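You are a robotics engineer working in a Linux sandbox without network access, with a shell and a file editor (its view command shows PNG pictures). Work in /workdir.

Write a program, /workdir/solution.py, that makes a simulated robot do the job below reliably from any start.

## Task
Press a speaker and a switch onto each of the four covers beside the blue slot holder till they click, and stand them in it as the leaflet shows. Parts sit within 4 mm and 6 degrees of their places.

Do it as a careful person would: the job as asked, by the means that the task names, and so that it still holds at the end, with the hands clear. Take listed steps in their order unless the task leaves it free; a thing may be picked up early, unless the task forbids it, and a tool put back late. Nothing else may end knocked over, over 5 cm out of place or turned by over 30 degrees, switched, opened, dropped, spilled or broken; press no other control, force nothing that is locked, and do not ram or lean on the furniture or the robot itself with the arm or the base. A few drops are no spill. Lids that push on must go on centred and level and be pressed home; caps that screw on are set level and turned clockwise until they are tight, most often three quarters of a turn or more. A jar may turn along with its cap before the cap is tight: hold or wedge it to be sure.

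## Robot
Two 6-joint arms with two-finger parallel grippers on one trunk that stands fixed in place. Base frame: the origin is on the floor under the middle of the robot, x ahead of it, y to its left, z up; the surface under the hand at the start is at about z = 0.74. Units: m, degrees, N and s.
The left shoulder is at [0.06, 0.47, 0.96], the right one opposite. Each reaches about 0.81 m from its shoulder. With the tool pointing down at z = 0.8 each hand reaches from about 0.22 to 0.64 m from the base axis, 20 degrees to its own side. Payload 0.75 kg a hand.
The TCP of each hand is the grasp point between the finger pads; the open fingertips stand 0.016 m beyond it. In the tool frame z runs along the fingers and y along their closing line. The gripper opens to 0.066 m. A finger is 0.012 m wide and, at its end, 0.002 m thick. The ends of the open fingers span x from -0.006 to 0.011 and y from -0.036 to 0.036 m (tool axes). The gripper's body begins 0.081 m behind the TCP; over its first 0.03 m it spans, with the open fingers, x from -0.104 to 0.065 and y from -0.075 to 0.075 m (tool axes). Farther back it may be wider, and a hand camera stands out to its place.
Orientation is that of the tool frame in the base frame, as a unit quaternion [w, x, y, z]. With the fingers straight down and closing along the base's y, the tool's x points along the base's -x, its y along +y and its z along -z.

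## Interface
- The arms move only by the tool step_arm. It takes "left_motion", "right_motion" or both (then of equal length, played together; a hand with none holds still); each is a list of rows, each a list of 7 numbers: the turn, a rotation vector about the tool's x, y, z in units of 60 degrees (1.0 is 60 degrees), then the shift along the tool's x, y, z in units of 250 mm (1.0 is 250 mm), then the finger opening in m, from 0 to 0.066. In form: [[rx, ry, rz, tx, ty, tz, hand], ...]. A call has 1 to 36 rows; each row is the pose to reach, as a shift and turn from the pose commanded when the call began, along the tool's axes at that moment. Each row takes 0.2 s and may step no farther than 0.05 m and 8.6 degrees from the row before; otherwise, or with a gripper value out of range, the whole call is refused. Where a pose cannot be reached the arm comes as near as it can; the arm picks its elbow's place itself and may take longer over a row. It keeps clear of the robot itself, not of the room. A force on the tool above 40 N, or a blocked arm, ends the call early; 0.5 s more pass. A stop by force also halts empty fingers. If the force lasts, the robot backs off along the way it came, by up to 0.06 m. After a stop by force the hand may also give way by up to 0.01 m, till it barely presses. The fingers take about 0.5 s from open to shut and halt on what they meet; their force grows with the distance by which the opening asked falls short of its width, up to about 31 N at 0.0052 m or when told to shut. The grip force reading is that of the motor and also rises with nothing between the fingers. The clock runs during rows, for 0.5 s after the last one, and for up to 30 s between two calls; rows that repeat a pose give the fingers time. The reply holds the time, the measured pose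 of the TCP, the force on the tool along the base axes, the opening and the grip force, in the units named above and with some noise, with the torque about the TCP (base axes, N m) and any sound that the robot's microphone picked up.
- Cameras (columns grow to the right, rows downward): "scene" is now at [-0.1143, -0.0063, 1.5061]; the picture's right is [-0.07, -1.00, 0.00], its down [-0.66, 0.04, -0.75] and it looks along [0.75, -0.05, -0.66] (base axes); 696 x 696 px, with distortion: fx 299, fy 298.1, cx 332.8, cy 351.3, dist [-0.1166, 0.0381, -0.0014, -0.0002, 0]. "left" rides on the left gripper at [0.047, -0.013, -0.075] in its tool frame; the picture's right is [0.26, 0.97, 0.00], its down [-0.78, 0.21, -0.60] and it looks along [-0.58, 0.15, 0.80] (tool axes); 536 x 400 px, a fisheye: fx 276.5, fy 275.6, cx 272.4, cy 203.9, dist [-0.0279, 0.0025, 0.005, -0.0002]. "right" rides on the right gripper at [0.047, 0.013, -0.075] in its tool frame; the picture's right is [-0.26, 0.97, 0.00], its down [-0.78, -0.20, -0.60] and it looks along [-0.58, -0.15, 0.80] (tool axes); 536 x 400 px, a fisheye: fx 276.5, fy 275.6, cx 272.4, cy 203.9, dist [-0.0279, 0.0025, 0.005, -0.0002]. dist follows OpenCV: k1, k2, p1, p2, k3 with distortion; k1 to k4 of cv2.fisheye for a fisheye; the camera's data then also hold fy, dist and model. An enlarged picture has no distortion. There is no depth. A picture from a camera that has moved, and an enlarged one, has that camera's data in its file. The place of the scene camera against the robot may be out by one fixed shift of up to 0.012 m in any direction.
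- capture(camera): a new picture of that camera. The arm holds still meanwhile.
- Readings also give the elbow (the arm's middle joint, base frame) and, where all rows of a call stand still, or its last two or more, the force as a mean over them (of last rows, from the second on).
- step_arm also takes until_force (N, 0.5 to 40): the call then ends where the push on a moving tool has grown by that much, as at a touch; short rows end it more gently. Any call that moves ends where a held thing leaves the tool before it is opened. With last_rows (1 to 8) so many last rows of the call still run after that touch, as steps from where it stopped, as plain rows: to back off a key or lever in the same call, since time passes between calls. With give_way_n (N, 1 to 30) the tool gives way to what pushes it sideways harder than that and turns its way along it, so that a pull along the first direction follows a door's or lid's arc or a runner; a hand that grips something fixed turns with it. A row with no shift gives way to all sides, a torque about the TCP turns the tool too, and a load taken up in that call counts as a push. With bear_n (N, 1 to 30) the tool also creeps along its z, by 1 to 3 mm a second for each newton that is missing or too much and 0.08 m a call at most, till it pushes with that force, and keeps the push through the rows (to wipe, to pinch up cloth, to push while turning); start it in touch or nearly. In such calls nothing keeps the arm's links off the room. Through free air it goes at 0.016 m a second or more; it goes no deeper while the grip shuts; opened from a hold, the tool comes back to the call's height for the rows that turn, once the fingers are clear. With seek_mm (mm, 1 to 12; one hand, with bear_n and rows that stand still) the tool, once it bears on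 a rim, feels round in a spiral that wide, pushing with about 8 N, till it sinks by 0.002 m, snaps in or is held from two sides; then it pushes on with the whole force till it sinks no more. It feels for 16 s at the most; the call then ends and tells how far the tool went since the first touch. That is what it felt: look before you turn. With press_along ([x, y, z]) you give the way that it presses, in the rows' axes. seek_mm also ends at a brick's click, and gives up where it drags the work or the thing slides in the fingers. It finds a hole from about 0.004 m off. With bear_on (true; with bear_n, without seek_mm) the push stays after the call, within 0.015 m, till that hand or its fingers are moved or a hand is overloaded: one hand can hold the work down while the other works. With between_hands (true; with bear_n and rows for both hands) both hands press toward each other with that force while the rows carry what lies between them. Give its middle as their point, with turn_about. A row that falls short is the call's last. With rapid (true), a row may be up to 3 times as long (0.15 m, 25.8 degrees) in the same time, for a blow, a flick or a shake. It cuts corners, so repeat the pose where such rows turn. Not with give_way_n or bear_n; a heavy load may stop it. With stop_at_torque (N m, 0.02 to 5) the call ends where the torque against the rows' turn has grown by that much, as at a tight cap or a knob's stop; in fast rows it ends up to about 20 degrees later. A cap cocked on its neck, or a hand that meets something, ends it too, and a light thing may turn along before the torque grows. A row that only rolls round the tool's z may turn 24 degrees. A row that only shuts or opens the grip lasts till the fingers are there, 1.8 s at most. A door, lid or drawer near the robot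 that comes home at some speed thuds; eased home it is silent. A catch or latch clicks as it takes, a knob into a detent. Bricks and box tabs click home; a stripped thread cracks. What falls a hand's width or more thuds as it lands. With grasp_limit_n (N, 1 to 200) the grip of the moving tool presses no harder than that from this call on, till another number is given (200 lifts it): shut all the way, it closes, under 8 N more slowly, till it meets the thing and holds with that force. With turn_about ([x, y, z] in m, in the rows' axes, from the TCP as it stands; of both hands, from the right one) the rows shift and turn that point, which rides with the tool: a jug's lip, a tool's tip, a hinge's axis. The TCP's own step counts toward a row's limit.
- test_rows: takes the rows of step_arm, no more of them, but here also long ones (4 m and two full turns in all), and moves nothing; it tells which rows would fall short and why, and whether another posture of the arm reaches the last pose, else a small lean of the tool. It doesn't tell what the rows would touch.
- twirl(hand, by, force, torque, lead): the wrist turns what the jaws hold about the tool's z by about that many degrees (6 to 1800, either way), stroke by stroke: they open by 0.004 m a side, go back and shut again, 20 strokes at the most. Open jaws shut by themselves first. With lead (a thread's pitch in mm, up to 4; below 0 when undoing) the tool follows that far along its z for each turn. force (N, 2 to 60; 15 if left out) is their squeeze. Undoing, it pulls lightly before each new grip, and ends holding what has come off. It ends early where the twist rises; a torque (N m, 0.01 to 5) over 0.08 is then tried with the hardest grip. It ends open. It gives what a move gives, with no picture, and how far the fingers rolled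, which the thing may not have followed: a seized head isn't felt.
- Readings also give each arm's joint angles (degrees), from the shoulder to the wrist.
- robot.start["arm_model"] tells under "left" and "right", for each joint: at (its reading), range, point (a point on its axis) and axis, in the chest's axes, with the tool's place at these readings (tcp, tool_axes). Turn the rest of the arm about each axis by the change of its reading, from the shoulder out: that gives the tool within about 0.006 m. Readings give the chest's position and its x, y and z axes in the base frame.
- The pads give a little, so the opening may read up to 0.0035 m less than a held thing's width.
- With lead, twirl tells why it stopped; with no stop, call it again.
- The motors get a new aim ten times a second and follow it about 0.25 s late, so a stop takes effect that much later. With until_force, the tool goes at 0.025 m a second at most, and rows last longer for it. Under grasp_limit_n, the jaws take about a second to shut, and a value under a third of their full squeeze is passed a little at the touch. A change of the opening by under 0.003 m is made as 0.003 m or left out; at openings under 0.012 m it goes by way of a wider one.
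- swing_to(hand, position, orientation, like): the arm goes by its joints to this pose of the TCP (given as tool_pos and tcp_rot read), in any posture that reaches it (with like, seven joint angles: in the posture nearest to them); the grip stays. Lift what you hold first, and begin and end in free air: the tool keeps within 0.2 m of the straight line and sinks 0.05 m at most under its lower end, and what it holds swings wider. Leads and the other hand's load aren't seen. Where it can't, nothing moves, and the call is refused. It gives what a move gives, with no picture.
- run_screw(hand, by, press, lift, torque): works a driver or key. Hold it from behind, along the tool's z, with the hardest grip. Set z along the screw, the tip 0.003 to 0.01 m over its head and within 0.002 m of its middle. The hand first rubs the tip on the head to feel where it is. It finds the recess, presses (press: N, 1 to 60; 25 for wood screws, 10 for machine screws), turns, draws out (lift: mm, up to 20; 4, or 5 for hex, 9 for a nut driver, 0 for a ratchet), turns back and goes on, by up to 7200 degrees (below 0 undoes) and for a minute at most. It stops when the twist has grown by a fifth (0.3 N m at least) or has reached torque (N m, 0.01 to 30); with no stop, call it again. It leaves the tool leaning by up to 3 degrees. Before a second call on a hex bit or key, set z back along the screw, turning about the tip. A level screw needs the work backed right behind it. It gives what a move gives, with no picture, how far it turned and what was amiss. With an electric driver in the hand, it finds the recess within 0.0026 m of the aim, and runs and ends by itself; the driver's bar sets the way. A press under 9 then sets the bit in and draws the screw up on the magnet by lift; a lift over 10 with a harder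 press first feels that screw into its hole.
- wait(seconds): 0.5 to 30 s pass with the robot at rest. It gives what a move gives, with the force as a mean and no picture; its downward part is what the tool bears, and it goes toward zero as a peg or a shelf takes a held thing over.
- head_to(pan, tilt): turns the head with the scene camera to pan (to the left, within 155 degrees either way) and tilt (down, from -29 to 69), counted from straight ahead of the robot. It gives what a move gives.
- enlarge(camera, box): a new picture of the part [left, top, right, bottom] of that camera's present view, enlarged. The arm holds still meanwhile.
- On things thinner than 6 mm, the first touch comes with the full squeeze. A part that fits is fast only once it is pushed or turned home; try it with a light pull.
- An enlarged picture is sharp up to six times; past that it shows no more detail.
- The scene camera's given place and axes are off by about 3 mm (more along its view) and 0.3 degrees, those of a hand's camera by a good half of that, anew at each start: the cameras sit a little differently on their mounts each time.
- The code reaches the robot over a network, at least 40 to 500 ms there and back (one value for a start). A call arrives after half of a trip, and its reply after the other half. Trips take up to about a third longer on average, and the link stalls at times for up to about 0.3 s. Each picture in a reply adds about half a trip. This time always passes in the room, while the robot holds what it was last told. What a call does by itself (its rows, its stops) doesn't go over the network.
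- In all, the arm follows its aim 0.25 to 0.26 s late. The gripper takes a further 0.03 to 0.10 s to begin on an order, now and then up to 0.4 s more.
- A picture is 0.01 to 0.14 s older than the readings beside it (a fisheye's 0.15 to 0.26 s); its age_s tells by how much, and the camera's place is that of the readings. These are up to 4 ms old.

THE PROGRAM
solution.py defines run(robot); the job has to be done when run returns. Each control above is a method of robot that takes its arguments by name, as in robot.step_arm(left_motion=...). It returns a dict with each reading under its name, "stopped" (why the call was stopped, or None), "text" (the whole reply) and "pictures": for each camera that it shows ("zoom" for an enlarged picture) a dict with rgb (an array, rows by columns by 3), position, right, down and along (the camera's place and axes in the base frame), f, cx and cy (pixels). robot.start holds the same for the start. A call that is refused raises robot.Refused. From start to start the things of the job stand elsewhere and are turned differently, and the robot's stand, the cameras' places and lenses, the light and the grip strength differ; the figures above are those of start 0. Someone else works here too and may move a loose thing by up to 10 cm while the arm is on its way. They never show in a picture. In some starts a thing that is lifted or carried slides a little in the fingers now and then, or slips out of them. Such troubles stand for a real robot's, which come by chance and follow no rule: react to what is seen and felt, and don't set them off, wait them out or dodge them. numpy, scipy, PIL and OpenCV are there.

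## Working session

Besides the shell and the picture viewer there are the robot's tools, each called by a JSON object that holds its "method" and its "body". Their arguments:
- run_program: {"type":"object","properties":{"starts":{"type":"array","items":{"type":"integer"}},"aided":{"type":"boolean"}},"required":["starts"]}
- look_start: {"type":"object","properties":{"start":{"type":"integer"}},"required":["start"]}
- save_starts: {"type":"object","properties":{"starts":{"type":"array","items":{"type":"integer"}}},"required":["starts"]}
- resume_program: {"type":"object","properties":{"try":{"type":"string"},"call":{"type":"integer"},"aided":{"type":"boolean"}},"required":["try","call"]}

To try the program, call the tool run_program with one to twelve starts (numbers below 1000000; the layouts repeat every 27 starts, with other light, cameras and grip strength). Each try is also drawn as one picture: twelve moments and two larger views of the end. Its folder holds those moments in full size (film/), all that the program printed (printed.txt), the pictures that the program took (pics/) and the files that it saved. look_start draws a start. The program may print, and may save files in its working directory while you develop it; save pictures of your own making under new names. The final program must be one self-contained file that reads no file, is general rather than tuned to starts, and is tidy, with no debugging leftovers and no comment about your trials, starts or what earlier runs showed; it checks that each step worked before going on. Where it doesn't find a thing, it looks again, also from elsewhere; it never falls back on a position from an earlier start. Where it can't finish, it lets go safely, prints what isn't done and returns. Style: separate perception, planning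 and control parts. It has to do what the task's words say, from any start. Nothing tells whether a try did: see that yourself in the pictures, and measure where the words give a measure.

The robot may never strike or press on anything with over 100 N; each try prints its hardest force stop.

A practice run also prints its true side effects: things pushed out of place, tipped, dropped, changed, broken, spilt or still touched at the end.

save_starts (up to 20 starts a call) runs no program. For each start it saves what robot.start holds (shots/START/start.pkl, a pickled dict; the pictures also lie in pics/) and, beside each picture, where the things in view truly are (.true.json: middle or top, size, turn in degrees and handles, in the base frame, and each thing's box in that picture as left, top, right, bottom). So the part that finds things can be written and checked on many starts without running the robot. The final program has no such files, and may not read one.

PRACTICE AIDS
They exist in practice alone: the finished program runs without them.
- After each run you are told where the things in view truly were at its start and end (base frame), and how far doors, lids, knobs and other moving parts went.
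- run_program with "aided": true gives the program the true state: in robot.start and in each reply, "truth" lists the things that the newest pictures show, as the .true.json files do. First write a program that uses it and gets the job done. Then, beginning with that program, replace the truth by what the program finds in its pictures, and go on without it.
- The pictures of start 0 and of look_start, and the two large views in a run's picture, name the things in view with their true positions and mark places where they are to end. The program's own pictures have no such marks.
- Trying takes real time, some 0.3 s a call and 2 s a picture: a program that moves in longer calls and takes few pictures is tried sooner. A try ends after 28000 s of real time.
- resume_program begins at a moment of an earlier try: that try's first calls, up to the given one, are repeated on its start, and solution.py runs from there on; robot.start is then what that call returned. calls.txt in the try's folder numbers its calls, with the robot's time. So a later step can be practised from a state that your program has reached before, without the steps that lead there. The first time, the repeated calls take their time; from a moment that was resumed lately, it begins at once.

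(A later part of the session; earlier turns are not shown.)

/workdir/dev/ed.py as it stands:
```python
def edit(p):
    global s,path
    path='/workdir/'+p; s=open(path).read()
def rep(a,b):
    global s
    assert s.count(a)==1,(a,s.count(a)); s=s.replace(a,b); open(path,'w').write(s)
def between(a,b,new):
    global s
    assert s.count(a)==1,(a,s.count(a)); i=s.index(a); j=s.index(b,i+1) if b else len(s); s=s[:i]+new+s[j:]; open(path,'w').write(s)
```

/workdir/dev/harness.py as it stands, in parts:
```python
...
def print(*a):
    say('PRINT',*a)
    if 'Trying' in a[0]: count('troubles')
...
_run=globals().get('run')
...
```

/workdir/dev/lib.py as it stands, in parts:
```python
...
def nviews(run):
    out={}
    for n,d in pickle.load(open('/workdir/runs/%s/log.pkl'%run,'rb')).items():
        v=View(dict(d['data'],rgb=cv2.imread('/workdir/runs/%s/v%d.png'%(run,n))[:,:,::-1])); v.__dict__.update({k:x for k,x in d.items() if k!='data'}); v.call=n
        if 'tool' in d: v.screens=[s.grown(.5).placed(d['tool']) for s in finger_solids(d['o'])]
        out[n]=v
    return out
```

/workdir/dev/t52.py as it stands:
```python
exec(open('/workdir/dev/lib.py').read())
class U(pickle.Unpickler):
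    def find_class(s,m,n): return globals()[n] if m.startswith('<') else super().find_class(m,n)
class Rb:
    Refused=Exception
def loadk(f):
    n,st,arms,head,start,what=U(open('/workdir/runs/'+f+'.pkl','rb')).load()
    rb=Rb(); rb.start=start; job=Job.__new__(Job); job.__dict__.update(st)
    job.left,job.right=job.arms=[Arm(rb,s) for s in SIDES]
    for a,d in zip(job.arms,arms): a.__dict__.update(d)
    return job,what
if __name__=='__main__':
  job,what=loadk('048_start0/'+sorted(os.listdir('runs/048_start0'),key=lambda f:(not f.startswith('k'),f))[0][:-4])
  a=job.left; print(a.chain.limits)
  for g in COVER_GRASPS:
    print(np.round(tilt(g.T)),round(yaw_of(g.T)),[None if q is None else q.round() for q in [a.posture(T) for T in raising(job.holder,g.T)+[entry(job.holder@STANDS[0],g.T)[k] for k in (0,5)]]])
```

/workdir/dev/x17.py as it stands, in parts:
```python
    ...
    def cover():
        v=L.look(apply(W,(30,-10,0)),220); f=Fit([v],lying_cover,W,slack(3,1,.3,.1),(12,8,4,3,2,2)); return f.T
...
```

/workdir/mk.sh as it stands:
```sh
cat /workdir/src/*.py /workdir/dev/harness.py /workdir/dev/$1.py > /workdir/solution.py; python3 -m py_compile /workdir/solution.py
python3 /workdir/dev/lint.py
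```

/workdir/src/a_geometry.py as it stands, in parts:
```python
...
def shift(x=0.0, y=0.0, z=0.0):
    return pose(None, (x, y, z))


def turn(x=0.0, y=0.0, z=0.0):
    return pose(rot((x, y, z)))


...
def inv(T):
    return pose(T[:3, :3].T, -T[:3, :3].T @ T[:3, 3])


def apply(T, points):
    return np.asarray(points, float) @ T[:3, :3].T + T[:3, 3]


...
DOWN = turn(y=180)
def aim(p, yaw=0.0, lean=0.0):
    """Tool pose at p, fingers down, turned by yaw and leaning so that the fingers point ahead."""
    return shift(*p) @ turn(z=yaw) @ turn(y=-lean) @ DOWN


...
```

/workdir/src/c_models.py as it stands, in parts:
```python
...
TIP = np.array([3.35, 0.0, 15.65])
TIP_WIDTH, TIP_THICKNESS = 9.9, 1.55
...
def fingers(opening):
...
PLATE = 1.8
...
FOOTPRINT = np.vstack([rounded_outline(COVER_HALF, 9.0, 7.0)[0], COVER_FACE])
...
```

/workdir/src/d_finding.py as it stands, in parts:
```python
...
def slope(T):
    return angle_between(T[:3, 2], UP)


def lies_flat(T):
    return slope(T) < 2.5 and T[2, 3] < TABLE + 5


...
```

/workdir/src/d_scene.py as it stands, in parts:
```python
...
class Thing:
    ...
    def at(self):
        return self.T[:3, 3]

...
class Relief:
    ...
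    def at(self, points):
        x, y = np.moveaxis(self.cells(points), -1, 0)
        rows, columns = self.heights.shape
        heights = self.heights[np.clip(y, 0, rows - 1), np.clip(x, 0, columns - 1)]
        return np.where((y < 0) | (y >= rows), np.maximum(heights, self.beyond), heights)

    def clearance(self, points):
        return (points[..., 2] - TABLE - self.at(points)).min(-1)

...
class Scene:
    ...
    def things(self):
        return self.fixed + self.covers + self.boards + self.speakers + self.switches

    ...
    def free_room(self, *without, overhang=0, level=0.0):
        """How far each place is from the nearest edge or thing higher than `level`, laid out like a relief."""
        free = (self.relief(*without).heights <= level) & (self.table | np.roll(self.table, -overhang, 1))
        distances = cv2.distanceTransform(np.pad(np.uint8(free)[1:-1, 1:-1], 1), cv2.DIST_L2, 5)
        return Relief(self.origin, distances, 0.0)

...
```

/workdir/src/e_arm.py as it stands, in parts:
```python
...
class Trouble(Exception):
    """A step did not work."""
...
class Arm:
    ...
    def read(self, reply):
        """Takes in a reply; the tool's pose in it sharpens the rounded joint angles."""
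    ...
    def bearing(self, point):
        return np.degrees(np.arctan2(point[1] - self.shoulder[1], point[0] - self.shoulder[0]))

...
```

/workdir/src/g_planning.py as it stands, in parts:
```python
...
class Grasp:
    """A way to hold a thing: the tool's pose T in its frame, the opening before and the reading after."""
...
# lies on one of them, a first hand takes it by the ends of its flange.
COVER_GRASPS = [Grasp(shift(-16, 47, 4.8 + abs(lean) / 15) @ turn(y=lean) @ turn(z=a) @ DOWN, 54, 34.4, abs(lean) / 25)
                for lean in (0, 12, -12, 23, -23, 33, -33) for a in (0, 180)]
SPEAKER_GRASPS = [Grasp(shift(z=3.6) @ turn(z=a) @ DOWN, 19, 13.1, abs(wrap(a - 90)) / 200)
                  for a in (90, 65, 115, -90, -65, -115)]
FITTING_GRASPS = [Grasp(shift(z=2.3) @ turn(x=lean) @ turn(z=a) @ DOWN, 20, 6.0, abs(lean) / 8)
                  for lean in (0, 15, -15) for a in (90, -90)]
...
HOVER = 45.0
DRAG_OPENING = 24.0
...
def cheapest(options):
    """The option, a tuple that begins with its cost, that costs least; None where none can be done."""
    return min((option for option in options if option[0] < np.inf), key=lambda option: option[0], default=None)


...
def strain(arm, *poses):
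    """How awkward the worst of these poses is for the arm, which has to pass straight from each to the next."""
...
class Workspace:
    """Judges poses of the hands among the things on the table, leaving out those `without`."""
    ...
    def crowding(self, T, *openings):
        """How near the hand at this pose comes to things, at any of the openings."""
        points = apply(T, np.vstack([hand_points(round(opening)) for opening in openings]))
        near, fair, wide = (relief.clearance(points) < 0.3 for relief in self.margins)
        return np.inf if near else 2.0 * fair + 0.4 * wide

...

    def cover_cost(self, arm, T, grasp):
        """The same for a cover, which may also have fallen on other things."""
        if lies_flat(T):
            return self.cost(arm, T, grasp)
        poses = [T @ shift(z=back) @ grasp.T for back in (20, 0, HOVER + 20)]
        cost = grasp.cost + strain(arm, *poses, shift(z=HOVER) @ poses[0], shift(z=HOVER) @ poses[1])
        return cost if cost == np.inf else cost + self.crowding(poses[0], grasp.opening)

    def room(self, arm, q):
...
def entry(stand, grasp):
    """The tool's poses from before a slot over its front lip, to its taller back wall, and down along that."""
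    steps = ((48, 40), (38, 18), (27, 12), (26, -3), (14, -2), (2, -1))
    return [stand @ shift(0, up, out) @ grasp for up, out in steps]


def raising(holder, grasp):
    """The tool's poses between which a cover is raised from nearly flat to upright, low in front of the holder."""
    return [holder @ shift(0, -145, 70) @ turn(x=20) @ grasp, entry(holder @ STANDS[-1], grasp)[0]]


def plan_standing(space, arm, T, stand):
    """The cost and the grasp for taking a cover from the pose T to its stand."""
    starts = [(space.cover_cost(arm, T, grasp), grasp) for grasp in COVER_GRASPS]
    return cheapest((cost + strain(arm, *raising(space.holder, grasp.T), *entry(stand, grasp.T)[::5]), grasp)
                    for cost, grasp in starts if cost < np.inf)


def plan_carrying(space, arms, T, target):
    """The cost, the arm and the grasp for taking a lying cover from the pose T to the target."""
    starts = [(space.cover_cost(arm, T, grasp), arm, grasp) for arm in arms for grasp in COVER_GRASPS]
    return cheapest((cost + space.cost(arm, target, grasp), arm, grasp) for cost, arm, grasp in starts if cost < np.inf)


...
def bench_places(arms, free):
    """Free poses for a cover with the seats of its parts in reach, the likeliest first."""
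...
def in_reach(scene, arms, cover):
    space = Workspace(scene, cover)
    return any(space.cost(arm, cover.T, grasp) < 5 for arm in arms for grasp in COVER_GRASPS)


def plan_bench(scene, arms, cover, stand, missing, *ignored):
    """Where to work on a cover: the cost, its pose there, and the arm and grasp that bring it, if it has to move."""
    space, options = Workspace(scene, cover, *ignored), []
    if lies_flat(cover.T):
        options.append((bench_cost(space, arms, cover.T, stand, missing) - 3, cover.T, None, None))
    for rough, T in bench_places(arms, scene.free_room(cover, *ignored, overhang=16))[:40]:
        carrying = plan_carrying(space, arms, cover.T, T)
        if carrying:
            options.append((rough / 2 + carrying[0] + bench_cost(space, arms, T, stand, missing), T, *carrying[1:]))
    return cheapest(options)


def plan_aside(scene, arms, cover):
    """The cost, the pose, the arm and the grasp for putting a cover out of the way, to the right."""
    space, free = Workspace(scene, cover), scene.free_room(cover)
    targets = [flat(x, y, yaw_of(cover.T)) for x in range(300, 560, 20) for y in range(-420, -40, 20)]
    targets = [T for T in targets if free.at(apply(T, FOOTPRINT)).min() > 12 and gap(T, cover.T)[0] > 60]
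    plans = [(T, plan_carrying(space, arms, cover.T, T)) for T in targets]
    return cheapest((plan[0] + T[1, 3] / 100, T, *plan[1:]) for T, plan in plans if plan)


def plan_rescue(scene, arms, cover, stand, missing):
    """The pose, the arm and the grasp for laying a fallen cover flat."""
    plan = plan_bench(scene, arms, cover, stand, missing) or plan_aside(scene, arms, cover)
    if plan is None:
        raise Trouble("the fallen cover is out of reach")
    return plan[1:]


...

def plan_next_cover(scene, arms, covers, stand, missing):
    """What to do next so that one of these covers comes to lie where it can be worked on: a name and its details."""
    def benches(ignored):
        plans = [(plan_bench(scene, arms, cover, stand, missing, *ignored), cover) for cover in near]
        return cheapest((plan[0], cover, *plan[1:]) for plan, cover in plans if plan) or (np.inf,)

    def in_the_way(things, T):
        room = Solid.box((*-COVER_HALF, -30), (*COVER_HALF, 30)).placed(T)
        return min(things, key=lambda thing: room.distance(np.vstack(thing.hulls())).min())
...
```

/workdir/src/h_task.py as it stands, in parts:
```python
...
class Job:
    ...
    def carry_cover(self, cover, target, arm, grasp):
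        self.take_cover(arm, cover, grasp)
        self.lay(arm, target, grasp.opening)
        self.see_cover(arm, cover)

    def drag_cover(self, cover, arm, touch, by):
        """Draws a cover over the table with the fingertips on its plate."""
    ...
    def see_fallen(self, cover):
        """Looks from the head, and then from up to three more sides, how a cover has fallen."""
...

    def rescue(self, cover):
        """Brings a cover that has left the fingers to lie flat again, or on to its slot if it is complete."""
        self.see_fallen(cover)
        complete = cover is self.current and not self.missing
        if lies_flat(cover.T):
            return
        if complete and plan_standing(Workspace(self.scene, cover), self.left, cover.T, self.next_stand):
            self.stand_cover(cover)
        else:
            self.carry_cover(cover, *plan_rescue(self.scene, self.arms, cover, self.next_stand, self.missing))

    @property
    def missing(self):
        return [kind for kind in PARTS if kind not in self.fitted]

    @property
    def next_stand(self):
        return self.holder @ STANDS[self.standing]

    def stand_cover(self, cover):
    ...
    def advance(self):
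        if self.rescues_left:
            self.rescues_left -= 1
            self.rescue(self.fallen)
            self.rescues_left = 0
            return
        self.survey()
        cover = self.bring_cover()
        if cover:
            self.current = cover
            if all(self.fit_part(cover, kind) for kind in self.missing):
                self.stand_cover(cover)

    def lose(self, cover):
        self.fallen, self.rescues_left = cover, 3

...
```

```bash
cd /workdir && cat src/d_finding.py
```

```text
# ======================================================================================
# Perception, part 3: finding the things in a picture.
# ======================================================================================

def slack(across, turning, height=0.01, tilt=0.01):
    """How far a thing that lies on the table may be from its guessed pose."""
    return (across, across, height, tilt, tilt, turning)


def levelled(T, eye, z=TABLE):
    """The pose T slid along the line of sight to the height z and laid flat."""
    return flat(*cast(eye, T[:3, 3], z)[:2], yaw_of(T), z)


def slope(T):
    return angle_between(T[:3, 2], UP)


def lies_flat(T):
    return slope(T) < 2.5 and T[2, 3] < TABLE + 5


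def tint(rgb, a, b):
    return (rgb[..., a] - rgb[..., b]) / (rgb[..., a] + rgb[..., b] + 10)


def off_mat(rgb):
    """1 where a colour is not green or blue, falling to 0 on the mats and the holder."""
    return np.clip((0.22 - tint(rgb, 1, 0)) / 0.12, 0, 1)


def warmth(rgb):
    """How much a colour is that of copper."""
    return np.minimum(tint(rgb, 0, 2) / 1.5, tint(rgb, 0, 1))


def patch(view, T, radius):
    """The colours within a square about the origin of the pose T."""
    across = np.linspace(-radius, radius, 9)
    return view.rectified(T, across, across).reshape(-1, 3)


class TopView:
    """Pictures laid flat on a level plane; later ones lie over earlier ones."""

    def __init__(self, views, centre, half, z, grain):
        self.grain = grain
        xs, ys = (np.arange(c - h, c + h, grain) for c, h in zip(centre, np.broadcast_to(half, 2)))
        self.points = np.stack(np.broadcast_arrays(xs[None, :], ys[:, None], z), -1)
        self.rgb, self.seen = np.zeros(self.points.shape, np.float32), np.zeros(self.points.shape[:2], bool)
        for view in views:
            seen = view.shows(self.points.reshape(-1, 3)).reshape(self.seen.shape)
            self.rgb[seen] = view.rectified(shift(z=z), xs, ys)[seen]
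            self.seen |= seen

    def darkness(self):
        """1 where the colour may be that of a cover, falling to 0 on the mats and on all that is brighter."""
        bare, value = off_mat(self.rgb), brightness(self.rgb)[..., 0]
        mat = self.seen & (bare < 0.5)
        return bare * np.clip(2.6 - 1.5 * value / (np.median(value[mat]) if mat.any() else 100), 0, 1)

    def rectangles(self, inside, outside, half, count):
        """The best places for a rectangle filled with the `inside` map and bordered by the `outside` map."""
        inside, outside = (np.where(self.seen, m, 0.5).astype(np.float32) for m in (inside, outside))
        across = self.grain * np.arange(-(n := int((np.hypot(*half) + 12) / self.grain)), n + 1)
        grid = np.stack(np.meshgrid(across, across), -1)
        yaws, scores = np.arange(0, 180, 4), []
        for yaw in yaws:
            beyond = (np.abs(grid @ turn(z=yaw)[:2, :2]) - half).max(-1)
            masks = (beyond < 0, (beyond < 0) & (beyond > -10), (beyond > 0) & (beyond < 10))
            scores.append(sum(cv2.filter2D(m, -1, np.float32(mask / mask.sum()), borderType=cv2.BORDER_CONSTANT)
                              for m, mask in zip((inside, inside, outside), masks)) / 3)
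        best, which, found = np.max(scores, 0), np.argmax(scores, 0), []
        for _ in range(count):
            at = np.unravel_index(best.argmax(), best.shape)
            found.append((float(best[at]), flat(*self.points[at][:2], yaws[which[at]])))
            best[np.linalg.norm(self.points - self.points[at], axis=-1) < 1.6 * min(half)] = 0
        return found


def reaches(view, point, widest):
    """Shrinking widths of edge searches in pixels, the first one `widest` mm at that point."""
    first = max(3.0, widest * view.f[0] / np.linalg.norm(point - view.eye))
    return np.geomspace(first, 2.0, 3 + int(np.log2(first)))


def spun(T, angles, axis=UP, centre=(0, 0, 0)):
    """The pose T turned by each of the angles about an axis through a centre, both in its own frame."""
    return [T @ shift(*centre) @ pose(rot(a * np.asarray(axis))) @ inv(shift(*centre)) for a in angles]


def locate(view, model, guesses, room, reach, grain, channel=colour):
    """Fits a model that may lie `reach` mm from one of the guesses; `grain` is in mm."""
    edges = EdgeMap(view, grain * view.f[0] / np.linalg.norm(guesses[0][:3, 3] - view.eye), channel)
    _, T, guess = max(((*edges.slide(model, guess, reach), guess) for guess in guesses), key=lambda found: found[0])
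    sight = inv(guess)[:3, :3] @ (T[:3, 3] - view.eye)
    along = np.square(room[:3])
    back = apply(inv(guess), T[:3, 3]) @ (sight / along) / (sight @ (sight / along))
    T = shift(*back * (view.eye - T[:3, 3])) @ T
    return Fit([view], model, T, room, reaches(view, T[:3, 3], 3 * grain))


def battery_end_shows(view, T):
    """How plainly the battery terminals and the switch's slot lie where this pose has them."""
    spots = [brightness(patch(view, T @ shift(*p), 3.5)) for p in COVER_TERMINALS]
    return (np.mean([np.log((s.max() + 5) / (np.median(s) + 5)) for s in spots])
            + np.max(1 - off_mat(patch(view, T @ shift(*COVER_SLOT, 1), 3))) / 2)


def find_covers(view, centre, half, count, tilt=0.3):
    top, found = TopView([view], centre, half, TABLE + PLATE, 3.0), []
    for score, T in top.rectangles(top.darkness(), 1 - off_mat(top.rgb), COVER_HALF, count):
        if score > 0.68:
            fits = [Fit([view], lying_cover, T @ turn(z=a), slack(8, 4, 8, tilt), reaches(view, T[:3, 3], 9))
                    for a in (0, 180)]
            fit = max(fits, key=lambda f: battery_end_shows(view, f.T))
            if fit.share > 0.5 and fit.hits > 40:
                found.append(fit)
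    return found


def find_holder(view):
    """Finds the blue holder by its white label."""
    blue = np.uint8((tint(view.rgb, 2, 1) > 0.15) & (tint(view.rgb, 2, 0) > 0.25))
    count, labels, stats, middles = cv2.connectedComponentsWithStats(blue)
    if count < 2:
        return None
    biggest = 1 + stats[1:, cv2.CC_STAT_AREA].argmax()
    hull = cv2.fillConvexPoly(np.zeros_like(blue), cv2.convexHull(cv2.findNonZero(np.uint8(labels == biggest))), 1)
    white = np.uint8(hull & (view.rgb[..., 0] > 0.8 * np.median(view.rgb[labels == biggest][:, 2])))
    count, labels, stats, _ = cv2.connectedComponentsWithStats(white)
    if count < 2:
        return None
    label = view.on_level(np.argwhere(labels == 1 + stats[1:, cv2.CC_STAT_AREA].argmax())[:, ::-1], TABLE + HOLDER_TOP)
    along = np.linalg.svd(label - label.mean(0), full_matrices=False)[2][0]
    T = flat(*label.mean(0)[:2], np.degrees(np.arctan2(along[1], along[0])))
    if apply(inv(T), view.on_level(middles[biggest], TABLE + 20))[1] < 0:
        T = T @ turn(z=180)
    return fit_holder(view, T @ shift(y=-HOLDER_LABEL[1]), slack(5, 4, 8, 0.3), 8)


def fit_holder(view, guess, room, reach):
    rough = locate(view, holder_outline, spun(guess, (-3, 0, 3)), room, reach, 1.5, blueness)
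    fit = Fit([view], HOLDER, rough.T, room, (2, 2))
    return fit if rough.share > 0.5 and fit.share > 0.45 else None


def fit_cover(view, guess, room, reach):
    fit = locate(view, lying_cover, spun(guess, range(-9, 10, 3)), room, reach, 1.5, greenness)
    return fit if fit.share > (0.55 if alike(fit.T, guess, (4, 2)) else 0.68) and fit.hits > 40 else None


def find_boards(view, centre, half):
    top = TopView([view], centre, half, TABLE + BOARD_TOP, 2.0)
    bare, value = off_mat(top.rgb), brightness(top.rgb)[..., 0]
    white = bare * np.clip(4 * value / np.percentile(value[top.seen], 97) - 1.8, 0, 1)
    fits = [Fit([view], BOARD, T @ turn(z=a), slack(4, 3), reaches(view, T[:3, 3], 4))
            for score, T in top.rectangles(white, 1 - bare, BOARD_HALF, 2) if score > 0.65 for a in (0, 180)]
    return [fit for fit in sorted(fits, key=lambda f: f.hits)[-1:] if fit.share > 0.3]


def turned_to_tab(view, T):
    """The pose T of a speaker, turned to where the picture shows its copper tab."""
    angles = np.arange(0, 360, 4)
    ring = np.array([[apply(T @ turn(z=a), SPEAKER_TAB + (x, y, 0)) for x in (-3.5, -2, 2, 3.5) for y in (-0.6, 0.6)]
                     for a in angles])
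    redness = tint(view.colours(view.pixels(ring)), 0, 1).mean(1)
    return T @ turn(z=angles[gaussian_filter1d(redness, 2, mode="wrap").argmax()])


def fit_speaker(view, guess, room, reach):
    T = turned_to_tab(view, locate(view, speaker, [guess], room, reach, 0.4).T)
    fit = Fit([view], speaker, T, room, reaches(view, T[:3, 3], 1.2))
    return fit if fit.share > 0.3 else None


def fit_switch(view, T, room, reach, axes, turned):
    """A switch that may have slid from the pose T, and turned by so many degrees about these axes of its own."""
    def refined(guess):
        return Fit([view], switch, guess, room, reaches(view, T[:3, 3], 0.8))

    edges, best = EdgeMap(view, 0.4 * view.f[0] / np.linalg.norm(T[:3, 3] - view.eye)), refined(T)
    deeper = [shift(*by * unit(T[:3, 3] - view.eye)) for by in (0, -3, 3)]
    for angles in (range(-turned, turned + 1, 4), range(-turned // 3, turned // 3 + 1, 2), (-2, 0, 2)):
        if best.share > 0.7:
            break
        guesses = [edges.slide(switch, D @ guess, reach) for D in deeper
                   for axis in axes for guess in spun(best.T, angles, axis, SWITCH_MIDDLE)]
        guesses.sort(key=lambda guess: -guess[0] * len(switch(apply(inv(guess[1]), view.eye))[0][0]) ** 0.5)
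        rival = max((refined(guess) for _, guess in guesses[:8]), key=lambda fit: fit.hits)
        best = rival if rival.hits > 1.04 * best.hits else best
    return best if best.share > 0.42 and best.hits > 55 else None


def fit_raised_cover(view, T, kinds, axis, centre):
    """A cover with these parts that may have slid across its y from the pose T, and turned about an axis."""
    model = functools.partial(raised_cover, kinds=kinds)
    poses = np.array([turned @ shift(x, 0, z) for turned in spun(T, np.arange(-21, 22, 1.5), axis, centre)
                      for x in np.arange(-12, 13, 1.5) for z in np.arange(-6, 7, 1.5)])
    edges = EdgeMap(view, 1.5 * view.f[0] / np.linalg.norm(T[:3, 3] - view.eye), strongest_colour)
    guesses = unlike(poses[np.argsort(-edges.agreement(model, T, poses))[:200]], 4, (3.5, 3.5))
    fit = max((Fit([view], model, guess, (3, 1.5, 2, 1.5, 3, 1.5), (8, 5, 3, 2, 2)) for guess in [T] + guesses),
              key=lambda fit: fit.hits)
    return fit if fit.share > 0.45 and fit.hits > 30 else None


def fit_fallen_cover(views, guesses, kinds, play):
    """A cover with these parts near one of the guessed poses, at whatever slope."""
    model = functools.partial(raised_cover, kinds=kinds)
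    fit = max((Fit(views, model, T, (3,) * 6, (8, 5, 3, 2), play) for T in guesses), key=lambda fit: fit.hits)
    return fit if fit.share > 0.33 and fit.hits > 45 else None


def fit_seated_parts(view, T):
    """The pose of a cover near the pose T, as its speaker and switch show it from afar."""
    fit = locate(view, seated_parts, [T], (3, 3, 1, 0.5, 0.5, 1), 12, 0.8)
    return fit if fit.share > 0.3 else None


def crossing(eyes, points):
    """The point nearest to the lines of sight from the eyes through the points."""
    across = [np.eye(3) - np.outer(d, d) for d in unit(np.array(points) - eyes)]
    return np.linalg.solve(sum(across), sum(m @ eye for m, eye in zip(across, eyes)))


def knob_shows(views, T):
    """How plainly the black knob lies where this pose of a switch has it, and not at its slot's other end."""
    evidence = 0.0
    for view in views:
        ends = []
        for side in (1, -1):
            points = SWITCH_KNOB * (1, side, 1) + 0.9 * (2 * Shape.CORNERS - 1)
            seen = ~np.any([s.hides(apply(inv(T), view.eye), points) for s in SWITCH.solids[:3]], 0)
            rgb = view.colours(view.pixels(apply(T, points)))
            pallor = np.log(rgb.max(1) + 10) + 4 * np.abs(tint(rgb, 1, 0))
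            ends.append((pallor @ seen / max(seen.sum(), 1), seen.mean()))
        evidence += (ends[1][0] - ends[0][0]) * min(ends[0][1], ends[1][1])
    return evidence


class SwitchFinder:
    def __init__(self):
        self.templates = Templates(switch, SWITCH_MIDDLE, 16, 0.6)

    def find(self, views, point, reach):
        """The switch within `reach` mm of the point, however it lies, from two views."""
        eyes = np.array([view.eye for view in views])
        maps = [EdgeMap(view, 0.5 * view.f[0] / np.linalg.norm(point - view.eye)) for view in views]
        guesses = []
        for view in views:
            for T in self.templates.search(view, point, reach, 30):
                (a, A), (b, B) = (edges.slide(switch, T, 1 if edges.view is view else 5) for edges in maps)
                middle = crossing(eyes, [apply(A, SWITCH_MIDDLE), apply(B, SWITCH_MIDDLE)])
                guesses.append((a + b, shift(*middle - apply(T, SWITCH_MIDDLE)) @ T))
        guesses.sort(key=lambda guess: -guess[0])
        best = self.best(views, [T for _, T in guesses[:6]])
        best = self.best(views, spun(best.T, (-20, -10, 0, 10, 20), (0, 1, 0), SWITCH_MIDDLE))
        return self.refine(views, max((best.T, best.T @ turn(z=180)), key=lambda T: knob_shows(views, T)))

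    def best(self, views, guesses):
        return max((self.refine(views, T) for T in guesses), key=lambda fit: fit.share * fit.hits ** 0.5)

    @staticmethod
    def refine(views, guess):
        per_mm = views[0].f[0] / np.linalg.norm(guess[:3, 3] - views[0].eye)
        widths = np.r_[1.3, 1.0, 0.7, 0.5, 0.35, 0.3] * per_mm
        return Fit(views, switch, guess, (2, 2, 2, 12, 12, 12), widths, 0.3 * per_mm)
```

```bash
cd /workdir && cat src/b_vision.py
```

```text
# ======================================================================================
# Perception, part 1: cameras and the fitting of edge models to pictures.
# ======================================================================================

class View:
    """A picture with its lens and the pose T of its camera."""

    def __init__(self, data):
        self.rgb = np.asarray(data["rgb"], np.float32)[..., :3]
        self.f = np.array([data["f"], data.get("fy", data["f"])], float)
        self.c = np.array([data["cx"], data["cy"]], float) - 0.5
        self.lens = data.get("model")
        self.dist = np.array(data.get("dist", []), float)
        axes = square_up(np.array([data["right"], data["down"], data["along"]]).T)
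        self.T = pose(axes, 1000 * np.array(data["position"], float))
        self.screens = []

    @property
    def eye(self):
        return self.T[:3, 3]

    def pixels(self, points):
        X = apply(inv(self.T), points)
        if self.lens == "fisheye":
            r = np.hypot(X[..., 0], X[..., 1]) + 1e-9
            t = np.arctan2(r, X[..., 2])
            xy = X[..., :2] * (t * np.polyval(np.r_[self.dist[::-1], 1], t * t) / r)[..., None]
        else:
            xy = X[..., :2] / np.maximum(X[..., 2:], 0.1)
            if self.dist.any():
                k1, k2, p1, p2, k3 = self.dist
                x, y = xy[..., 0], xy[..., 1]
                r2 = x * x + y * y
                g = 1 + r2 * (k1 + r2 * (k2 + r2 * k3))
                xy = np.stack([x * g + 2 * p1 * x * y + p2 * (r2 + 2 * x * x),
                               y * g + p1 * (r2 + 2 * y * y) + 2 * p2 * x * y], -1)
        return xy * self.f + self.c

    def rays(self, pixels):
        """Directions through the pixels of a picture without distortion."""
        xy = (np.asarray(pixels, float) - self.c) / self.f
        return unit(np.concatenate([xy, np.ones_like(xy[..., :1])], -1)) @ self.T[:3, :3].T

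    def on_level(self, pixels, z):
        rays = self.rays(pixels)
        return self.eye + rays * (z - self.eye[2]) / rays[..., 2:]

    def shows(self, points, border=3):
        """Which points lie in the picture with none of the screens before them."""
        uv = self.pixels(points)
        seen = ((uv > border) & (uv < np.array(self.rgb.shape[1::-1]) - 1 - border)).all(-1)
        seen &= apply(inv(self.T), points)[..., 2] > 5
        for screen in self.screens:
            seen &= ~screen.hides(self.eye, points)
        return seen

    def colours(self, pixels):
        return np.stack([sample(self.rgb[..., k], pixels) for k in range(3)], -1)

    def rectified(self, T, xs, ys):
        """The picture as it lies on the xy plane of the pose T."""
        grid = np.stack(np.broadcast_arrays(xs[None, :], ys[:, None], 0.0), -1)
        uv = self.pixels(apply(T, grid)).astype(np.float32)
        return cv2.remap(self.rgb, uv[..., 0], uv[..., 1], cv2.INTER_LINEAR)


def sample(image, pixels):
    return map_coordinates(image, [pixels[..., 1], pixels[..., 0]], order=1, mode="nearest")


class Solid:
    """A convex body: all points with normals . point <= offsets."""

    def __init__(self, normals, offsets):
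        self.normals, self.offsets = np.asarray(normals, float), np.asarray(offsets, float)

    @staticmethod
    def box(low, high):
        return Solid(np.vstack([np.eye(3), -np.eye(3)]), np.r_[high, -np.asarray(low, float)])

    @staticmethod
    def disc(centre, radius, z0, z1):
        normals = circle((0, 0, 0), 1.0, 16)[0]
        return Solid(np.vstack([normals, [0, 0, 1], [0, 0, -1]]), np.r_[normals[:, :2] @ centre + radius, z1, -z0])

    def placed(self, T):
        normals = self.normals @ T[:3, :3].T
        return Solid(normals, self.offsets + normals @ T[:3, 3])

    def grown(self, by):
        return Solid(self.normals, self.offsets + by * np.linalg.norm(self.normals, axis=1))

    def distance(self, points):
        return ((points @ self.normals.T - self.offsets) / np.linalg.norm(self.normals, axis=1)).max(-1)

    def span(self, eye, directions):
        """Where the rays enter and leave the body, in lengths of their directions."""
        speed = directions @ self.normals.T
        t = (self.offsets - self.normals @ eye) / np.where(np.abs(speed) < 1e-9, 1e-9, speed)
        return np.where(speed <= -1e-9, t, 0).max(-1), np.where(speed > -1e-9, t, 1e9).min(-1)

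    def hides(self, eye, points):
        enter, leave = self.span(eye, points - eye)
        return enter < np.minimum(leave, 1)


def segment(a, b, spacing):
    a, b = np.asarray(a, float), np.asarray(b, float)
    n = max(1, round(np.linalg.norm(b - a) / spacing))
    return a + (b - a) * ((np.arange(n) + 0.5) / n)[:, None], np.tile(unit(b - a), (n, 1))


def circle(centre, radius, n, start=0.0, end=360.0):
    a = np.radians(start + (end - start) * (np.arange(n) + 0.5) / n)
    return (centre + radius * np.c_[np.cos(a), np.sin(a), 0 * a],
            np.c_[-np.sin(a), np.cos(a), 0 * a] * np.sign(end - start))


def join(parts):
    return tuple(np.vstack(column) for column in zip(*parts))


def distinct(points, tangents, eye, spacing):
    """The edge points that neither run toward the eye nor fall on another edge as seen from there."""
    axes = facing(eye)[:3, :2] @ (1, 1j)
    at, along = points @ axes * np.linalg.norm(eye) / np.linalg.norm(points - eye, axis=1), tangents @ axes
    kept = np.flatnonzero(np.abs(along) > 0.3)
    at, length, along = at[kept], np.abs(along[kept]), along[kept] / np.abs(along[kept])
    apart = (at[None] - at[:, None]) / along[:, None]
    same = ((np.abs(apart.imag) < 0.3 * spacing) & (np.abs(apart.real) < 0.6 * spacing * length[:, None])
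            & (np.abs((along[None] / along[:, None]).imag) < 0.5))
    kept = kept[~np.triu(same, 1).any(0)]
    return points[kept], tangents[kept]


def greenness(rgb):
    return rgb[..., 1:2] - 0.75 * rgb[..., 0:1]


def blueness(rgb):
    return 200 * (rgb[..., 2:3] - rgb[..., 1:2]) / (rgb[..., 2:3] + rgb[..., 1:2] + 10)


def brightness(rgb):
    return rgb.mean(-1, keepdims=True)


def strongest_colour(rgb):
    return rgb.max(-1, keepdims=True)


def weakest_colour(rgb):
    return rgb.min(-1, keepdims=True)


def colour(rgb):
    return rgb / np.sqrt(3)


def find_edges(view, points, tangents, reach, offset, channel=colour, polarity=0, least=4.0):
    """Looks across each model edge for the strongest step in the picture.

    Polarity +1 asks for a rise toward the outside of an outline that runs anticlockwise.
    Gives the pixels found, the directions across the edges, and the steps (0 where none).
    """
    uv = view.pixels(points) + offset
    along = unit(view.pixels(points + 0.05 * tangents) + offset - uv)
    across = np.c_[-along[:, 1], along[:, 0]]
    steps = np.arange(-reach - 3, reach + 3.01, 0.5)
    lines = uv[:, None] + steps[:, None] * across[:, None]
    profile = channel(np.mean([view.colours(lines + s * along[:, None]) for s in (-1.3, 0, 1.3)], 0))
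    slope = 2 * gaussian_filter1d(profile, 2, axis=1, order=1, mode="nearest")
    slope = polarity * slope[..., 0] if polarity else np.linalg.norm(slope, axis=-1)
    peaks = (slope[:, 6:-6] >= slope[:, 5:-7]) & (slope[:, 6:-6] >= slope[:, 7:-5])
    merit = np.sqrt(np.maximum(slope[:, 6:-6], 0)) * peaks * (1 - 0.6 * (steps[6:-6] / reach) ** 2)
    rows, best = np.arange(len(uv)), merit.argmax(1) + 6
    a, b, c = (slope[rows, best + k] for k in (-1, 0, 1))
    found = steps[best] + 0.25 * np.clip((a - c) / np.minimum(a - 2 * b + c, -1e-9), -1, 1)
    return uv + found[:, None] * across, across, b * (merit.max(1) > 0) * (b > least)


def edge_directions(image, faint=3.0):
    """The direction across the edge at each pixel, as a complex number of twice the angle and of length 0 to 1."""
    gx, gy = (cv2.Sobel(np.float32(image), cv2.CV_32F, *d, scale=0.125) for d in ((1, 0), (0, 1)))
    doubled = np.atleast_3d((gx + 1j * gy) ** 2).sum(-1)
    return np.complex64(doubled / (np.abs(doubled) + faint ** 2))


class EdgeMap:
    """The directions of a view's edges, blurred to `grain` pixels, for sliding a model over them."""

    def __init__(self, view, grain, channel=colour):
        self.view, self.grain = view, max(1.0, grain)
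        image = channel(cv2.GaussianBlur(view.rgb, (0, 0), 0.5 * self.grain))
        self.directions = edge_directions(cv2.resize(image, None, fx=1 / self.grain, fy=1 / self.grain))

    def agreement(self, model, T, poses):
        """How well the model's edges, as seen at the pose T, agree with the picture at each of the poses."""
        view, directions = self.view, np.pad(self.directions, 1)
        points, tangents = join([group[:2] for group in model(apply(inv(T), view.eye))])
        seen = view.shows(apply(T, points))
        uv, ahead = (view.pixels(apply_each(poses, p[seen])) for p in (points, points + 0.05 * tangents))
        u, v = np.moveaxis(np.int32((uv + 0.5) / self.grain + 1), -1, 0)
        found = directions[np.clip(v, 0, directions.shape[0] - 1), np.clip(u, 0, directions.shape[1] - 1)]
        return -((unit(ahead - uv) @ (1, -1j)) ** 2 * found).real.sum(1)

    def slide(self, model, T, reach):
        """Shifts the pose across the line of sight by up to `reach` mm to where the model's edges agree best.

        Gives the agreement (1 at the most) and that pose.
        """
        view = self.view
        points, tangents = join([group[:2] for group in model(apply(inv(T), view.eye))])
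        points, tangents = apply(T, points), tangents @ T[:3, :3].T
        seen = view.shows(points)
        if seen.sum() < 10:
            return 0.0, T
        uv = view.pixels(points[seen])
        along = unit(view.pixels(points[seen] + 0.05 * tangents[seen]) - uv) @ (1, 1j)
        scale = view.f[0] / self.grain / apply(inv(view.T), T[:3, 3])[2]
        n = int(np.ceil(reach * scale))
        windows = sliding_window_view(np.pad(self.directions, n + 1), (2 * n + 1, 2 * n + 1))
        u, v = np.int32((uv + 0.5) / self.grain + 1).T
        scores = -np.tensordot(np.complex64(along.conj() ** 2), windows[v, u], 1).real / len(u)
        row, column = np.unravel_index(scores.argmax(), scores.shape)
        return float(scores.max()), shift(*view.T[:3, :2] @ (column - n, row - n) / scale) @ T


def facing(direction):
    """A turn that takes z to the direction."""
    z = unit(np.asarray(direction, float))
    x = unit(np.cross((0.01, 0.02, 1) if abs(z[2]) < 0.9 else (1, 0, 0), z))
    return pose(np.c_[x, np.cross(z, x), z])


class Templates:
    """The edges of a small model as seen from all sides, for finding it however it lies."""

    def __init__(self, model, middle, radius, grain, sides=220, rolls=32):
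        self.grain, self.half = grain, int(radius / grain) + 1
        self.poses, cells, values = [], [], []
        for k in range(sides):
            z, a = (2 * k + 1) / sides - 1, 2.39996 * k
            side = inv(facing((np.sqrt(1 - z * z) * np.cos(a), np.sqrt(1 - z * z) * np.sin(a), z))) @ shift(*-middle)
            points, tangents = join([group[:2] for group in model(apply(inv(side), (0, 0, -140)))])
            points, tangents = apply(side, points)[:, :2] @ (1, 1j), (tangents @ side[:3, :3].T)[:, :2] @ (1, 1j)
            weights = -(tangents.conj() / (np.abs(tangents) + 1e-6)) ** 2 * np.abs(tangents)
            weights /= np.abs(weights).sum() ** 0.6 * 100 ** 0.4
            for roll in np.arange(rolls) * 360 / rolls:
                spin = np.exp(1j * np.radians(roll))
                at = np.round(points * spin / grain) + self.half * (1 + 1j)
                self.poses.append(turn(z=roll) @ side)
                cells.append(np.int32(at.imag * (2 * self.half + 1) + at.real))
                values.append(np.complex64(weights / spin ** 2))
        self.matrix = csr_matrix((np.concatenate(values), np.concatenate(cells), np.cumsum([0, *map(len, cells)])),
                                 (len(cells), (2 * self.half + 1) ** 2))

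    def search(self, view, point, reach, count):
        """The likeliest poses whose middle lies within `reach` mm of the point, unlike one another."""
        n, plane = int(reach / self.grain), shift(*point) @ facing(point - view.eye)
        fine = np.arange(-3 * (n + self.half) - 1, 3 * (n + self.half) + 2) * self.grain / 3
        image = cv2.GaussianBlur(colour(view.rectified(plane, fine, fine)), (0, 0), 1.2)[1::3, 1::3]
        windows = sliding_window_view(edge_directions(image), (2 * n + 1, 2 * n + 1)).reshape(-1, (2 * n + 1) ** 2)
        scores = (self.matrix @ windows).real
        rows, columns = self.grain * (np.array(np.divmod(scores.argmax(1), 2 * n + 1)) - n)
        return unlike((plane @ shift(columns[k], rows[k]) @ self.poses[k]
                       for k in np.argsort(-scores.max(1))[:40 * count]), count, (3, 22))


class Matches:
    """Edges of a model at the pose T, matched to one view.

    A model is a function of the eye's place that gives groups of
    (points, tangents, channel, polarity, least step), all in the model's frame.
    """

    def __init__(self, view, model, T, reach, offset):
        self.view, self.looked = view, 0
        found = [(np.zeros((0, 3)), np.zeros((0, 2)), np.zeros((0, 2)))]
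        for points, tangents, *how in model(apply(inv(T), view.eye)):
            seen = view.shows(apply(T, points))
            if seen.any():
                pixels, across, steps = find_edges(view, apply(T, points[seen]), tangents[seen] @ T[:3, :3].T,
                                                   reach, offset, *how)
                found.append((points[seen][steps > 0], pixels[steps > 0], across[steps > 0]))
                self.looked += seen.sum()
        self.points, self.pixels, self.across = join(found)

    def errors(self, T, offset):
        return ((self.view.pixels(apply(T, self.points)) + offset - self.pixels) * self.across).sum(1)


class Fit:
    """The pose T that brings a model's edges onto those in the views.

    `slack` tells how far the pose may lie from the guess, in mm along and degrees about the model's
    axes; `reaches` are the widths of the searches, and `play` how far each view may be off, in pixels.
    """

    def __init__(self, views, model, guess, slack, reaches, play=0.0):
        slack = np.asarray(slack, float)
        x = np.zeros(6 + 2 * len(views))
        for reach in reaches:
            offsets = play * x[6:].reshape(-1, 2)
            self.matches = [Matches(view, model, guess @ step(x[:6] * slack), reach, offset)
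                            for view, offset in zip(views, offsets)]

            def errors(x):
                T = guess @ step(x[:6] * slack)
                return np.concatenate([m.errors(T, play * own) for m, own in zip(self.matches, x[6:].reshape(-1, 2))])

            scale = max(0.3, reach / 5)
            for _ in range(4):
                e = errors(x)
                J = np.stack([(errors(x + 1e-3 * d) - e) * 1e3 for d in np.eye(len(x))], 1)
                weights = 1 / (scale ** 2 + e ** 2) / 4
                normal = J.T @ (J * weights[:, None]) + np.eye(len(x))
                x = x - np.linalg.solve(normal, J.T @ (e * weights) + x)
        self.T, self.offsets = guess @ step(x[:6] * slack), play * x[6:].reshape(-1, 2)
        self.hits = int((np.abs(errors(x)) < 0.7).sum())
        self.share = self.hits / max(1, sum(m.looked for m in self.matches))
        self.covariance = np.linalg.inv(normal)[:6, :6] * np.outer(slack, slack)
```

```bash
cd /workdir && python3 - <<'EOF'
exec(open('/workdir/dev/ed.py').read())
edit('src/g_planning.py')
rep('''COVER_GRASPS = [Grasp(shift(-16, 47, 4.8 + abs(lean) / 15) @ turn(y=lean) @ turn(z=a) @ DOWN, 54, 34.4, abs(lean) / 25)
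                for lean in (0, 12, -12, 23, -23, 33, -33) for a in (0, 180)]
''','''COVER_GRASPS = [Grasp(shift(-16, 47, 4.8 + abs(lean) / 15) @ turn(y=lean) @ turn(z=a) @ DOWN, 54, 34.4, abs(lean) / 25)
                for lean in (0, 12, -12, 23, -23, 33, -33) for a in (0, 180)]
TIGHT_GRASPS = [Grasp(shift(x=x) @ grasp.T @ shift(*TIP), 43, grasp.width, grasp.cost + 2 + abs(x) / 12)
                for x in (0, 14, -14) for grasp in COVER_GRASPS]
''')
rep('''    def cover_cost(self, arm, T, grasp):
        """The same for a cover, which may also have fallen on other things."""
        if lies_flat(T):
            return self.cost(arm, T, grasp)
        poses = [T @ shift(z=back) @ grasp.T for back in (20, 0, HOVER + 20)]
        cost = grasp.cost + strain(arm, *poses, shift(z=HOVER) @ poses[0], shift(z=HOVER) @ poses[1])
        return cost if cost == np.inf else cost + self.crowding(poses[0], grasp.opening)
''','''    def fallen_cost(self, arm, T, grasp):
        """The same for a cover that has fallen on other things."""
        poses = [T @ shift(z=back) @ grasp.T for back in (20, 0, HOVER + 20)]
        cost = grasp.cost + strain(arm, *poses, shift(z=HOVER) @ poses[0], shift(z=HOVER) @ poses[1])
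        return cost if cost == np.inf else cost + self.crowding(poses[0], grasp.opening)

    def cover_holds(self, arms, T):
        """The cost, the arm and the grasp of each way to take hold of a cover at the pose T."""
        cost, grasps = (self.cost, COVER_GRASPS) if lies_flat(T) else (self.fallen_cost, COVER_GRASPS + TIGHT_GRASPS)
        holds = [(cost(arm, T, grasp), arm, grasp) for arm in arms for grasp in grasps]
        return [hold for hold in holds if hold[0] < np.inf]
''')
rep('''    starts = [(space.cover_cost(arm, T, grasp), grasp) for grasp in COVER_GRASPS]
    return cheapest((cost + strain(arm, *raising(space.holder, grasp.T), *entry(stand, grasp.T)[::5]), grasp)
                    for cost, grasp in starts if cost < np.inf)
''','''    return cheapest((cost + strain(arm, *raising(space.holder, grasp.T), *entry(stand, grasp.T)[::5]), grasp)
                    for cost, _, grasp in space.cover_holds([arm], T))
''')
rep('''def plan_carrying(space, arms, T, target):
    """The cost, the arm and the grasp for taking a lying cover from the pose T to the target."""
    starts = [(space.cover_cost(arm, T, grasp), arm, grasp) for arm in arms for grasp in COVER_GRASPS]
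    return cheapest((cost + space.cost(arm, target, grasp), arm, grasp) for cost, arm, grasp in starts if cost < np.inf)
''','''def plan_carrying(space, holds, target):
    """The cost, the arm and the grasp, out of these holds on a cover, for laying it down at the target."""
    return cheapest((cost + space.cost(arm, target, grasp), arm, grasp) for cost, arm, grasp in holds)
''')
rep('''    space = Workspace(scene, cover)
    return any(space.cost(arm, cover.T, grasp) < 5 for arm in arms for grasp in COVER_GRASPS)
''','''    return any(cost < 5 for cost, _, _ in Workspace(scene, cover).cover_holds(arms, cover.T))
''')
rep('''    for rough, T in bench_places(arms, scene.free_room(cover, *ignored, overhang=16))[:40]:
        carrying = plan_carrying(space, arms, cover.T, T)
''','''    holds = space.cover_holds(arms, cover.T)
    for rough, T in bench_places(arms, scene.free_room(cover, *ignored, overhang=16))[:40]:
        carrying = plan_carrying(space, holds, T)
''')
rep('''    plans = [(T, plan_carrying(space, arms, cover.T, T)) for T in targets]
''','''    holds = space.cover_holds(arms, cover.T)
    plans = [(T, plan_carrying(space, holds, T)) for T in targets]
''')
between('def plan_rescue(','def plan_next_cover(','''def plan_touch(scene, arms, cover, strokes):
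    """For the cheapest of these shifts of a cover: the cost, the arm, its tool's pose on the bare plate, the shift."""
    if not strokes:
        return None
    cost, by = cheapest(strokes)
    space, touches = Workspace(scene), []
    for arm, x, y, lean, roll in itertools.product(arms, (-45, -15, 10, 28), (-60, -20, 15), (0, 10, 20, 30, 38),
                                                   (0, 25, -25)):
        spot = apply(cover.T, (x, y, PLATE + TIP_WIDTH / 2 * np.sin(np.radians(lean))))
        T = aim(spot, arm.bearing(spot) + roll, lean) @ shift(*-TIP)
        bother = strain(arm, T, shift(z=HOVER) @ T, shift(*by) @ T) + lean / 15 + np.hypot(x, y) / 60 + abs(roll) / 80
        if bother < np.inf:
            bother += 2 * space.crowding(shift(z=2 + slope(cover.T)) @ T, DRAG_OPENING) + 2 * (arm is arms[0])
            touches.append((cost + bother, arm, inv(cover.T) @ T, by))
    return cheapest(touches)


def plan_dragging(scene, arms, cover):
    """How to draw a cover that is out of reach nearer."""
    free, right = scene.free_room(cover), arms[1]
    wrists = [apply(cover.T @ grasp.T, right.chain.wrist) for grasp in COVER_GRASPS[:10]]
    footprint, strokes = apply(cover.T, FOOTPRINT), []
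    at_first = free.at(footprint).min()
    for heading in range(90, 300, 10):
        way, least = apply(turn(z=heading), (1, 0, 0)), 25.0
        for length in range(10, 200, 10):
            room = free.at(footprint + length * way).min()
            if room < min(at_first + length / 10 - 2, 9):
                break
            least = min(least, room + max(0, 40 - length) / 2)
            beyond = np.linalg.norm(wrists + length * way - right.shoulder, axis=1).min() - 555
            if length >= 30:
                strokes.append((max(0, beyond) / 8 + length / 60 + (25 - least) / 8, length * way))
    return plan_touch(scene, arms, cover, strokes)


def plan_freeing(scene, arms, cover):
    """How to draw a fallen cover away from what leaves no room for the fingers."""
    def caught(T):
        return np.sum(space.margins[0].clearance(apply(T, FOOTPRINT)[:, None]) < -4)

    space, strokes = Workspace(scene, cover), []
    for heading, length in itertools.product(range(0, 360, 30), (25, 45, 70)):
        by = apply(turn(z=heading), (length, 0, 0))
        hold = cheapest(space.cover_holds(arms, shift(*by) @ cover.T))
        if hold:
            strokes.append((hold[0] + length / 15 + caught(shift(*by) @ cover.T) / 2, by))
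    return plan_touch(scene, arms, cover, strokes)


''')
edit('src/h_task.py')
rep('''        if complete and plan_standing(Workspace(self.scene, cover), self.left, cover.T, self.next_stand):
            self.stand_cover(cover)
        else:
            self.carry_cover(cover, *plan_rescue(self.scene, self.arms, cover, self.next_stand, self.missing))
''','''        scene, arms, stand = self.scene, self.arms, self.next_stand
        if complete and plan_standing(Workspace(scene, cover), self.left, cover.T, stand):
            self.stand_cover(cover)
        elif plan := plan_bench(scene, arms, cover, stand, self.missing) or plan_aside(scene, arms, cover):
            self.carry_cover(cover, *plan[1:])
        elif plan := plan_freeing(scene, arms, cover):
            self.drag_cover(cover, *plan[1:])
            self.lose(cover)
        else:
            raise Trouble("the fallen cover is out of reach")
''')
rep('''            self.rescues_left -= 1
            self.rescue(self.fallen)
            self.rescues_left = 0
            return
''','''            self.rescues_left -= 1
            self.rescue(self.fallen)
            return
''')
EOF
grep -n "rescues_left\|plan_rescue" src/*.py dev/harness.py
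```

```text
src/h_task.py:15:        self.fallen, self.rescues_left = None, 0
src/h_task.py:461:        if self.rescues_left:
src/h_task.py:462:            self.rescues_left -= 1
src/h_task.py:473:        self.fallen, self.rescues_left = cover, 3
dev/harness.py:104:for _n_ in 'plan_next_cover plan_picking plan_rescue'.split(): globals()[_n_]=traced(globals()[_n_],_n_,False)
```

```bash
cd /workdir && python3 - <<'EOF'
exec(open('/workdir/dev/ed.py').read())
edit('src/h_task.py')
between('''    def rescue(self, cover):''','''    @property
    def missing''','''    def rescue(self, cover):
        """Lays a cover that has left the fingers flat again, or stands it if it is complete; False if more is to do."""
        self.see_fallen(cover)
        if lies_flat(cover.T):
            return True
        scene, arms, stand = self.scene, self.arms, self.next_stand
        if cover is self.current and not self.missing and plan_standing(Workspace(scene, cover), arms[0], cover.T, stand):
            self.stand_cover(cover)
        elif plan := plan_bench(scene, arms, cover, stand, self.missing) or plan_aside(scene, arms, cover):
            self.carry_cover(cover, *plan[1:])
        elif plan := plan_freeing(scene, arms, cover):
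            self.drag_cover(cover, *plan[1:])
            return False
        else:
            raise Trouble("the fallen cover is out of reach")
        return True

''')
rep('''            self.rescue(self.fallen)
            return
''','''            if self.rescue(self.fallen):
                self.rescues_left = 0
            return
''')
rep("self.fallen, self.rescues_left = cover, 3","self.fallen, self.rescues_left = cover, 4")
edit('dev/harness.py')
rep("plan_picking plan_rescue","plan_picking plan_freeing")
EOF
cat > dev/t53.py <<'EOF'
import sys
_s=open('/workdir/dev/t52.py').read().split("if __name__")[0]; exec(_s)
for f,c,yaw,sl in (('048_start3/k145',(402,178,770),-90,13),('048_start12/k244',(501,150,788),-91,0)):
    job,what=loadk(f); cover=job.fallen; 
    V=nviews(f.split('/')[0]); n=155 if sl else 254; cover.T=V[n].fits[-1][1]
    print(f,cover.T[:3,3],slope(cover.T),lies_flat(cover.T),job.standing,job.fitted,cover is job.current,[c is cover for c in job.scene.covers])
    sp=Workspace(job.scene,cover); arm=job.left
    t=time.time(); p=plan_standing(sp,arm,cover.T,job.next_stand); print('stand',p and (p[0],p[1].T[:3,3],p[1].opening),time.time()-t)
    t=time.time(); p=plan_bench(job.scene,job.arms,cover,job.next_stand,[]); print('bench',p and p[0],time.time()-t)
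    t=time.time(); p=plan_freeing(job.scene,job.arms,cover); print('free',p and (p[0],p[1].side,p[2][:3,3],p[3]),time.time()-t)
EOF
python3 dev/t53.py
```

```text
048_start3/k145 [399.78 178.32 761.7 ] 13.964673037081107 False 1 ['speaker', 'switch'] True [True, False, False]
stand (np.float64(4.649251960042588), array([-12.65,  47.  ,  20.45]), 43) 0.02867412567138672
bench 7.749700254019497 0.5684247016906738
free (np.float64(4.502895945444096), 'left', array([11.88, 13.71, 17.64]), array([-12.5 , -21.65,   0.  ])) 0.8846662044525146
048_start12/k244 [500.61 149.76 778.69] 0.40494770605842373 False 2 ['speaker', 'switch'] True [False, True]
stand None 0.015491485595703125
bench 13.53062911400234 0.2715494632720947
free (np.float64(5.833073626744389), 'left', array([-14.78, -19.54,  18.66]), array([-12.5 ,  21.65,   0.  ])) 0.6572296619415283
```

```bash
cd /workdir && cat > dev/x21.py <<'EOF'
LIMIT.update(troubles=9,time=1700,set_downs=9)
def experiment(robot): _run(robot)
EOF
sh mk.sh x21; cp -r src src_049
```

```text
no attribute part size 1059
no attribute self LEVEL 1111
no attribute self CLUTTER 1202
no attribute scene LEVEL 1213
no attribute part shape 1060
no attribute self LEVEL 1200
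```

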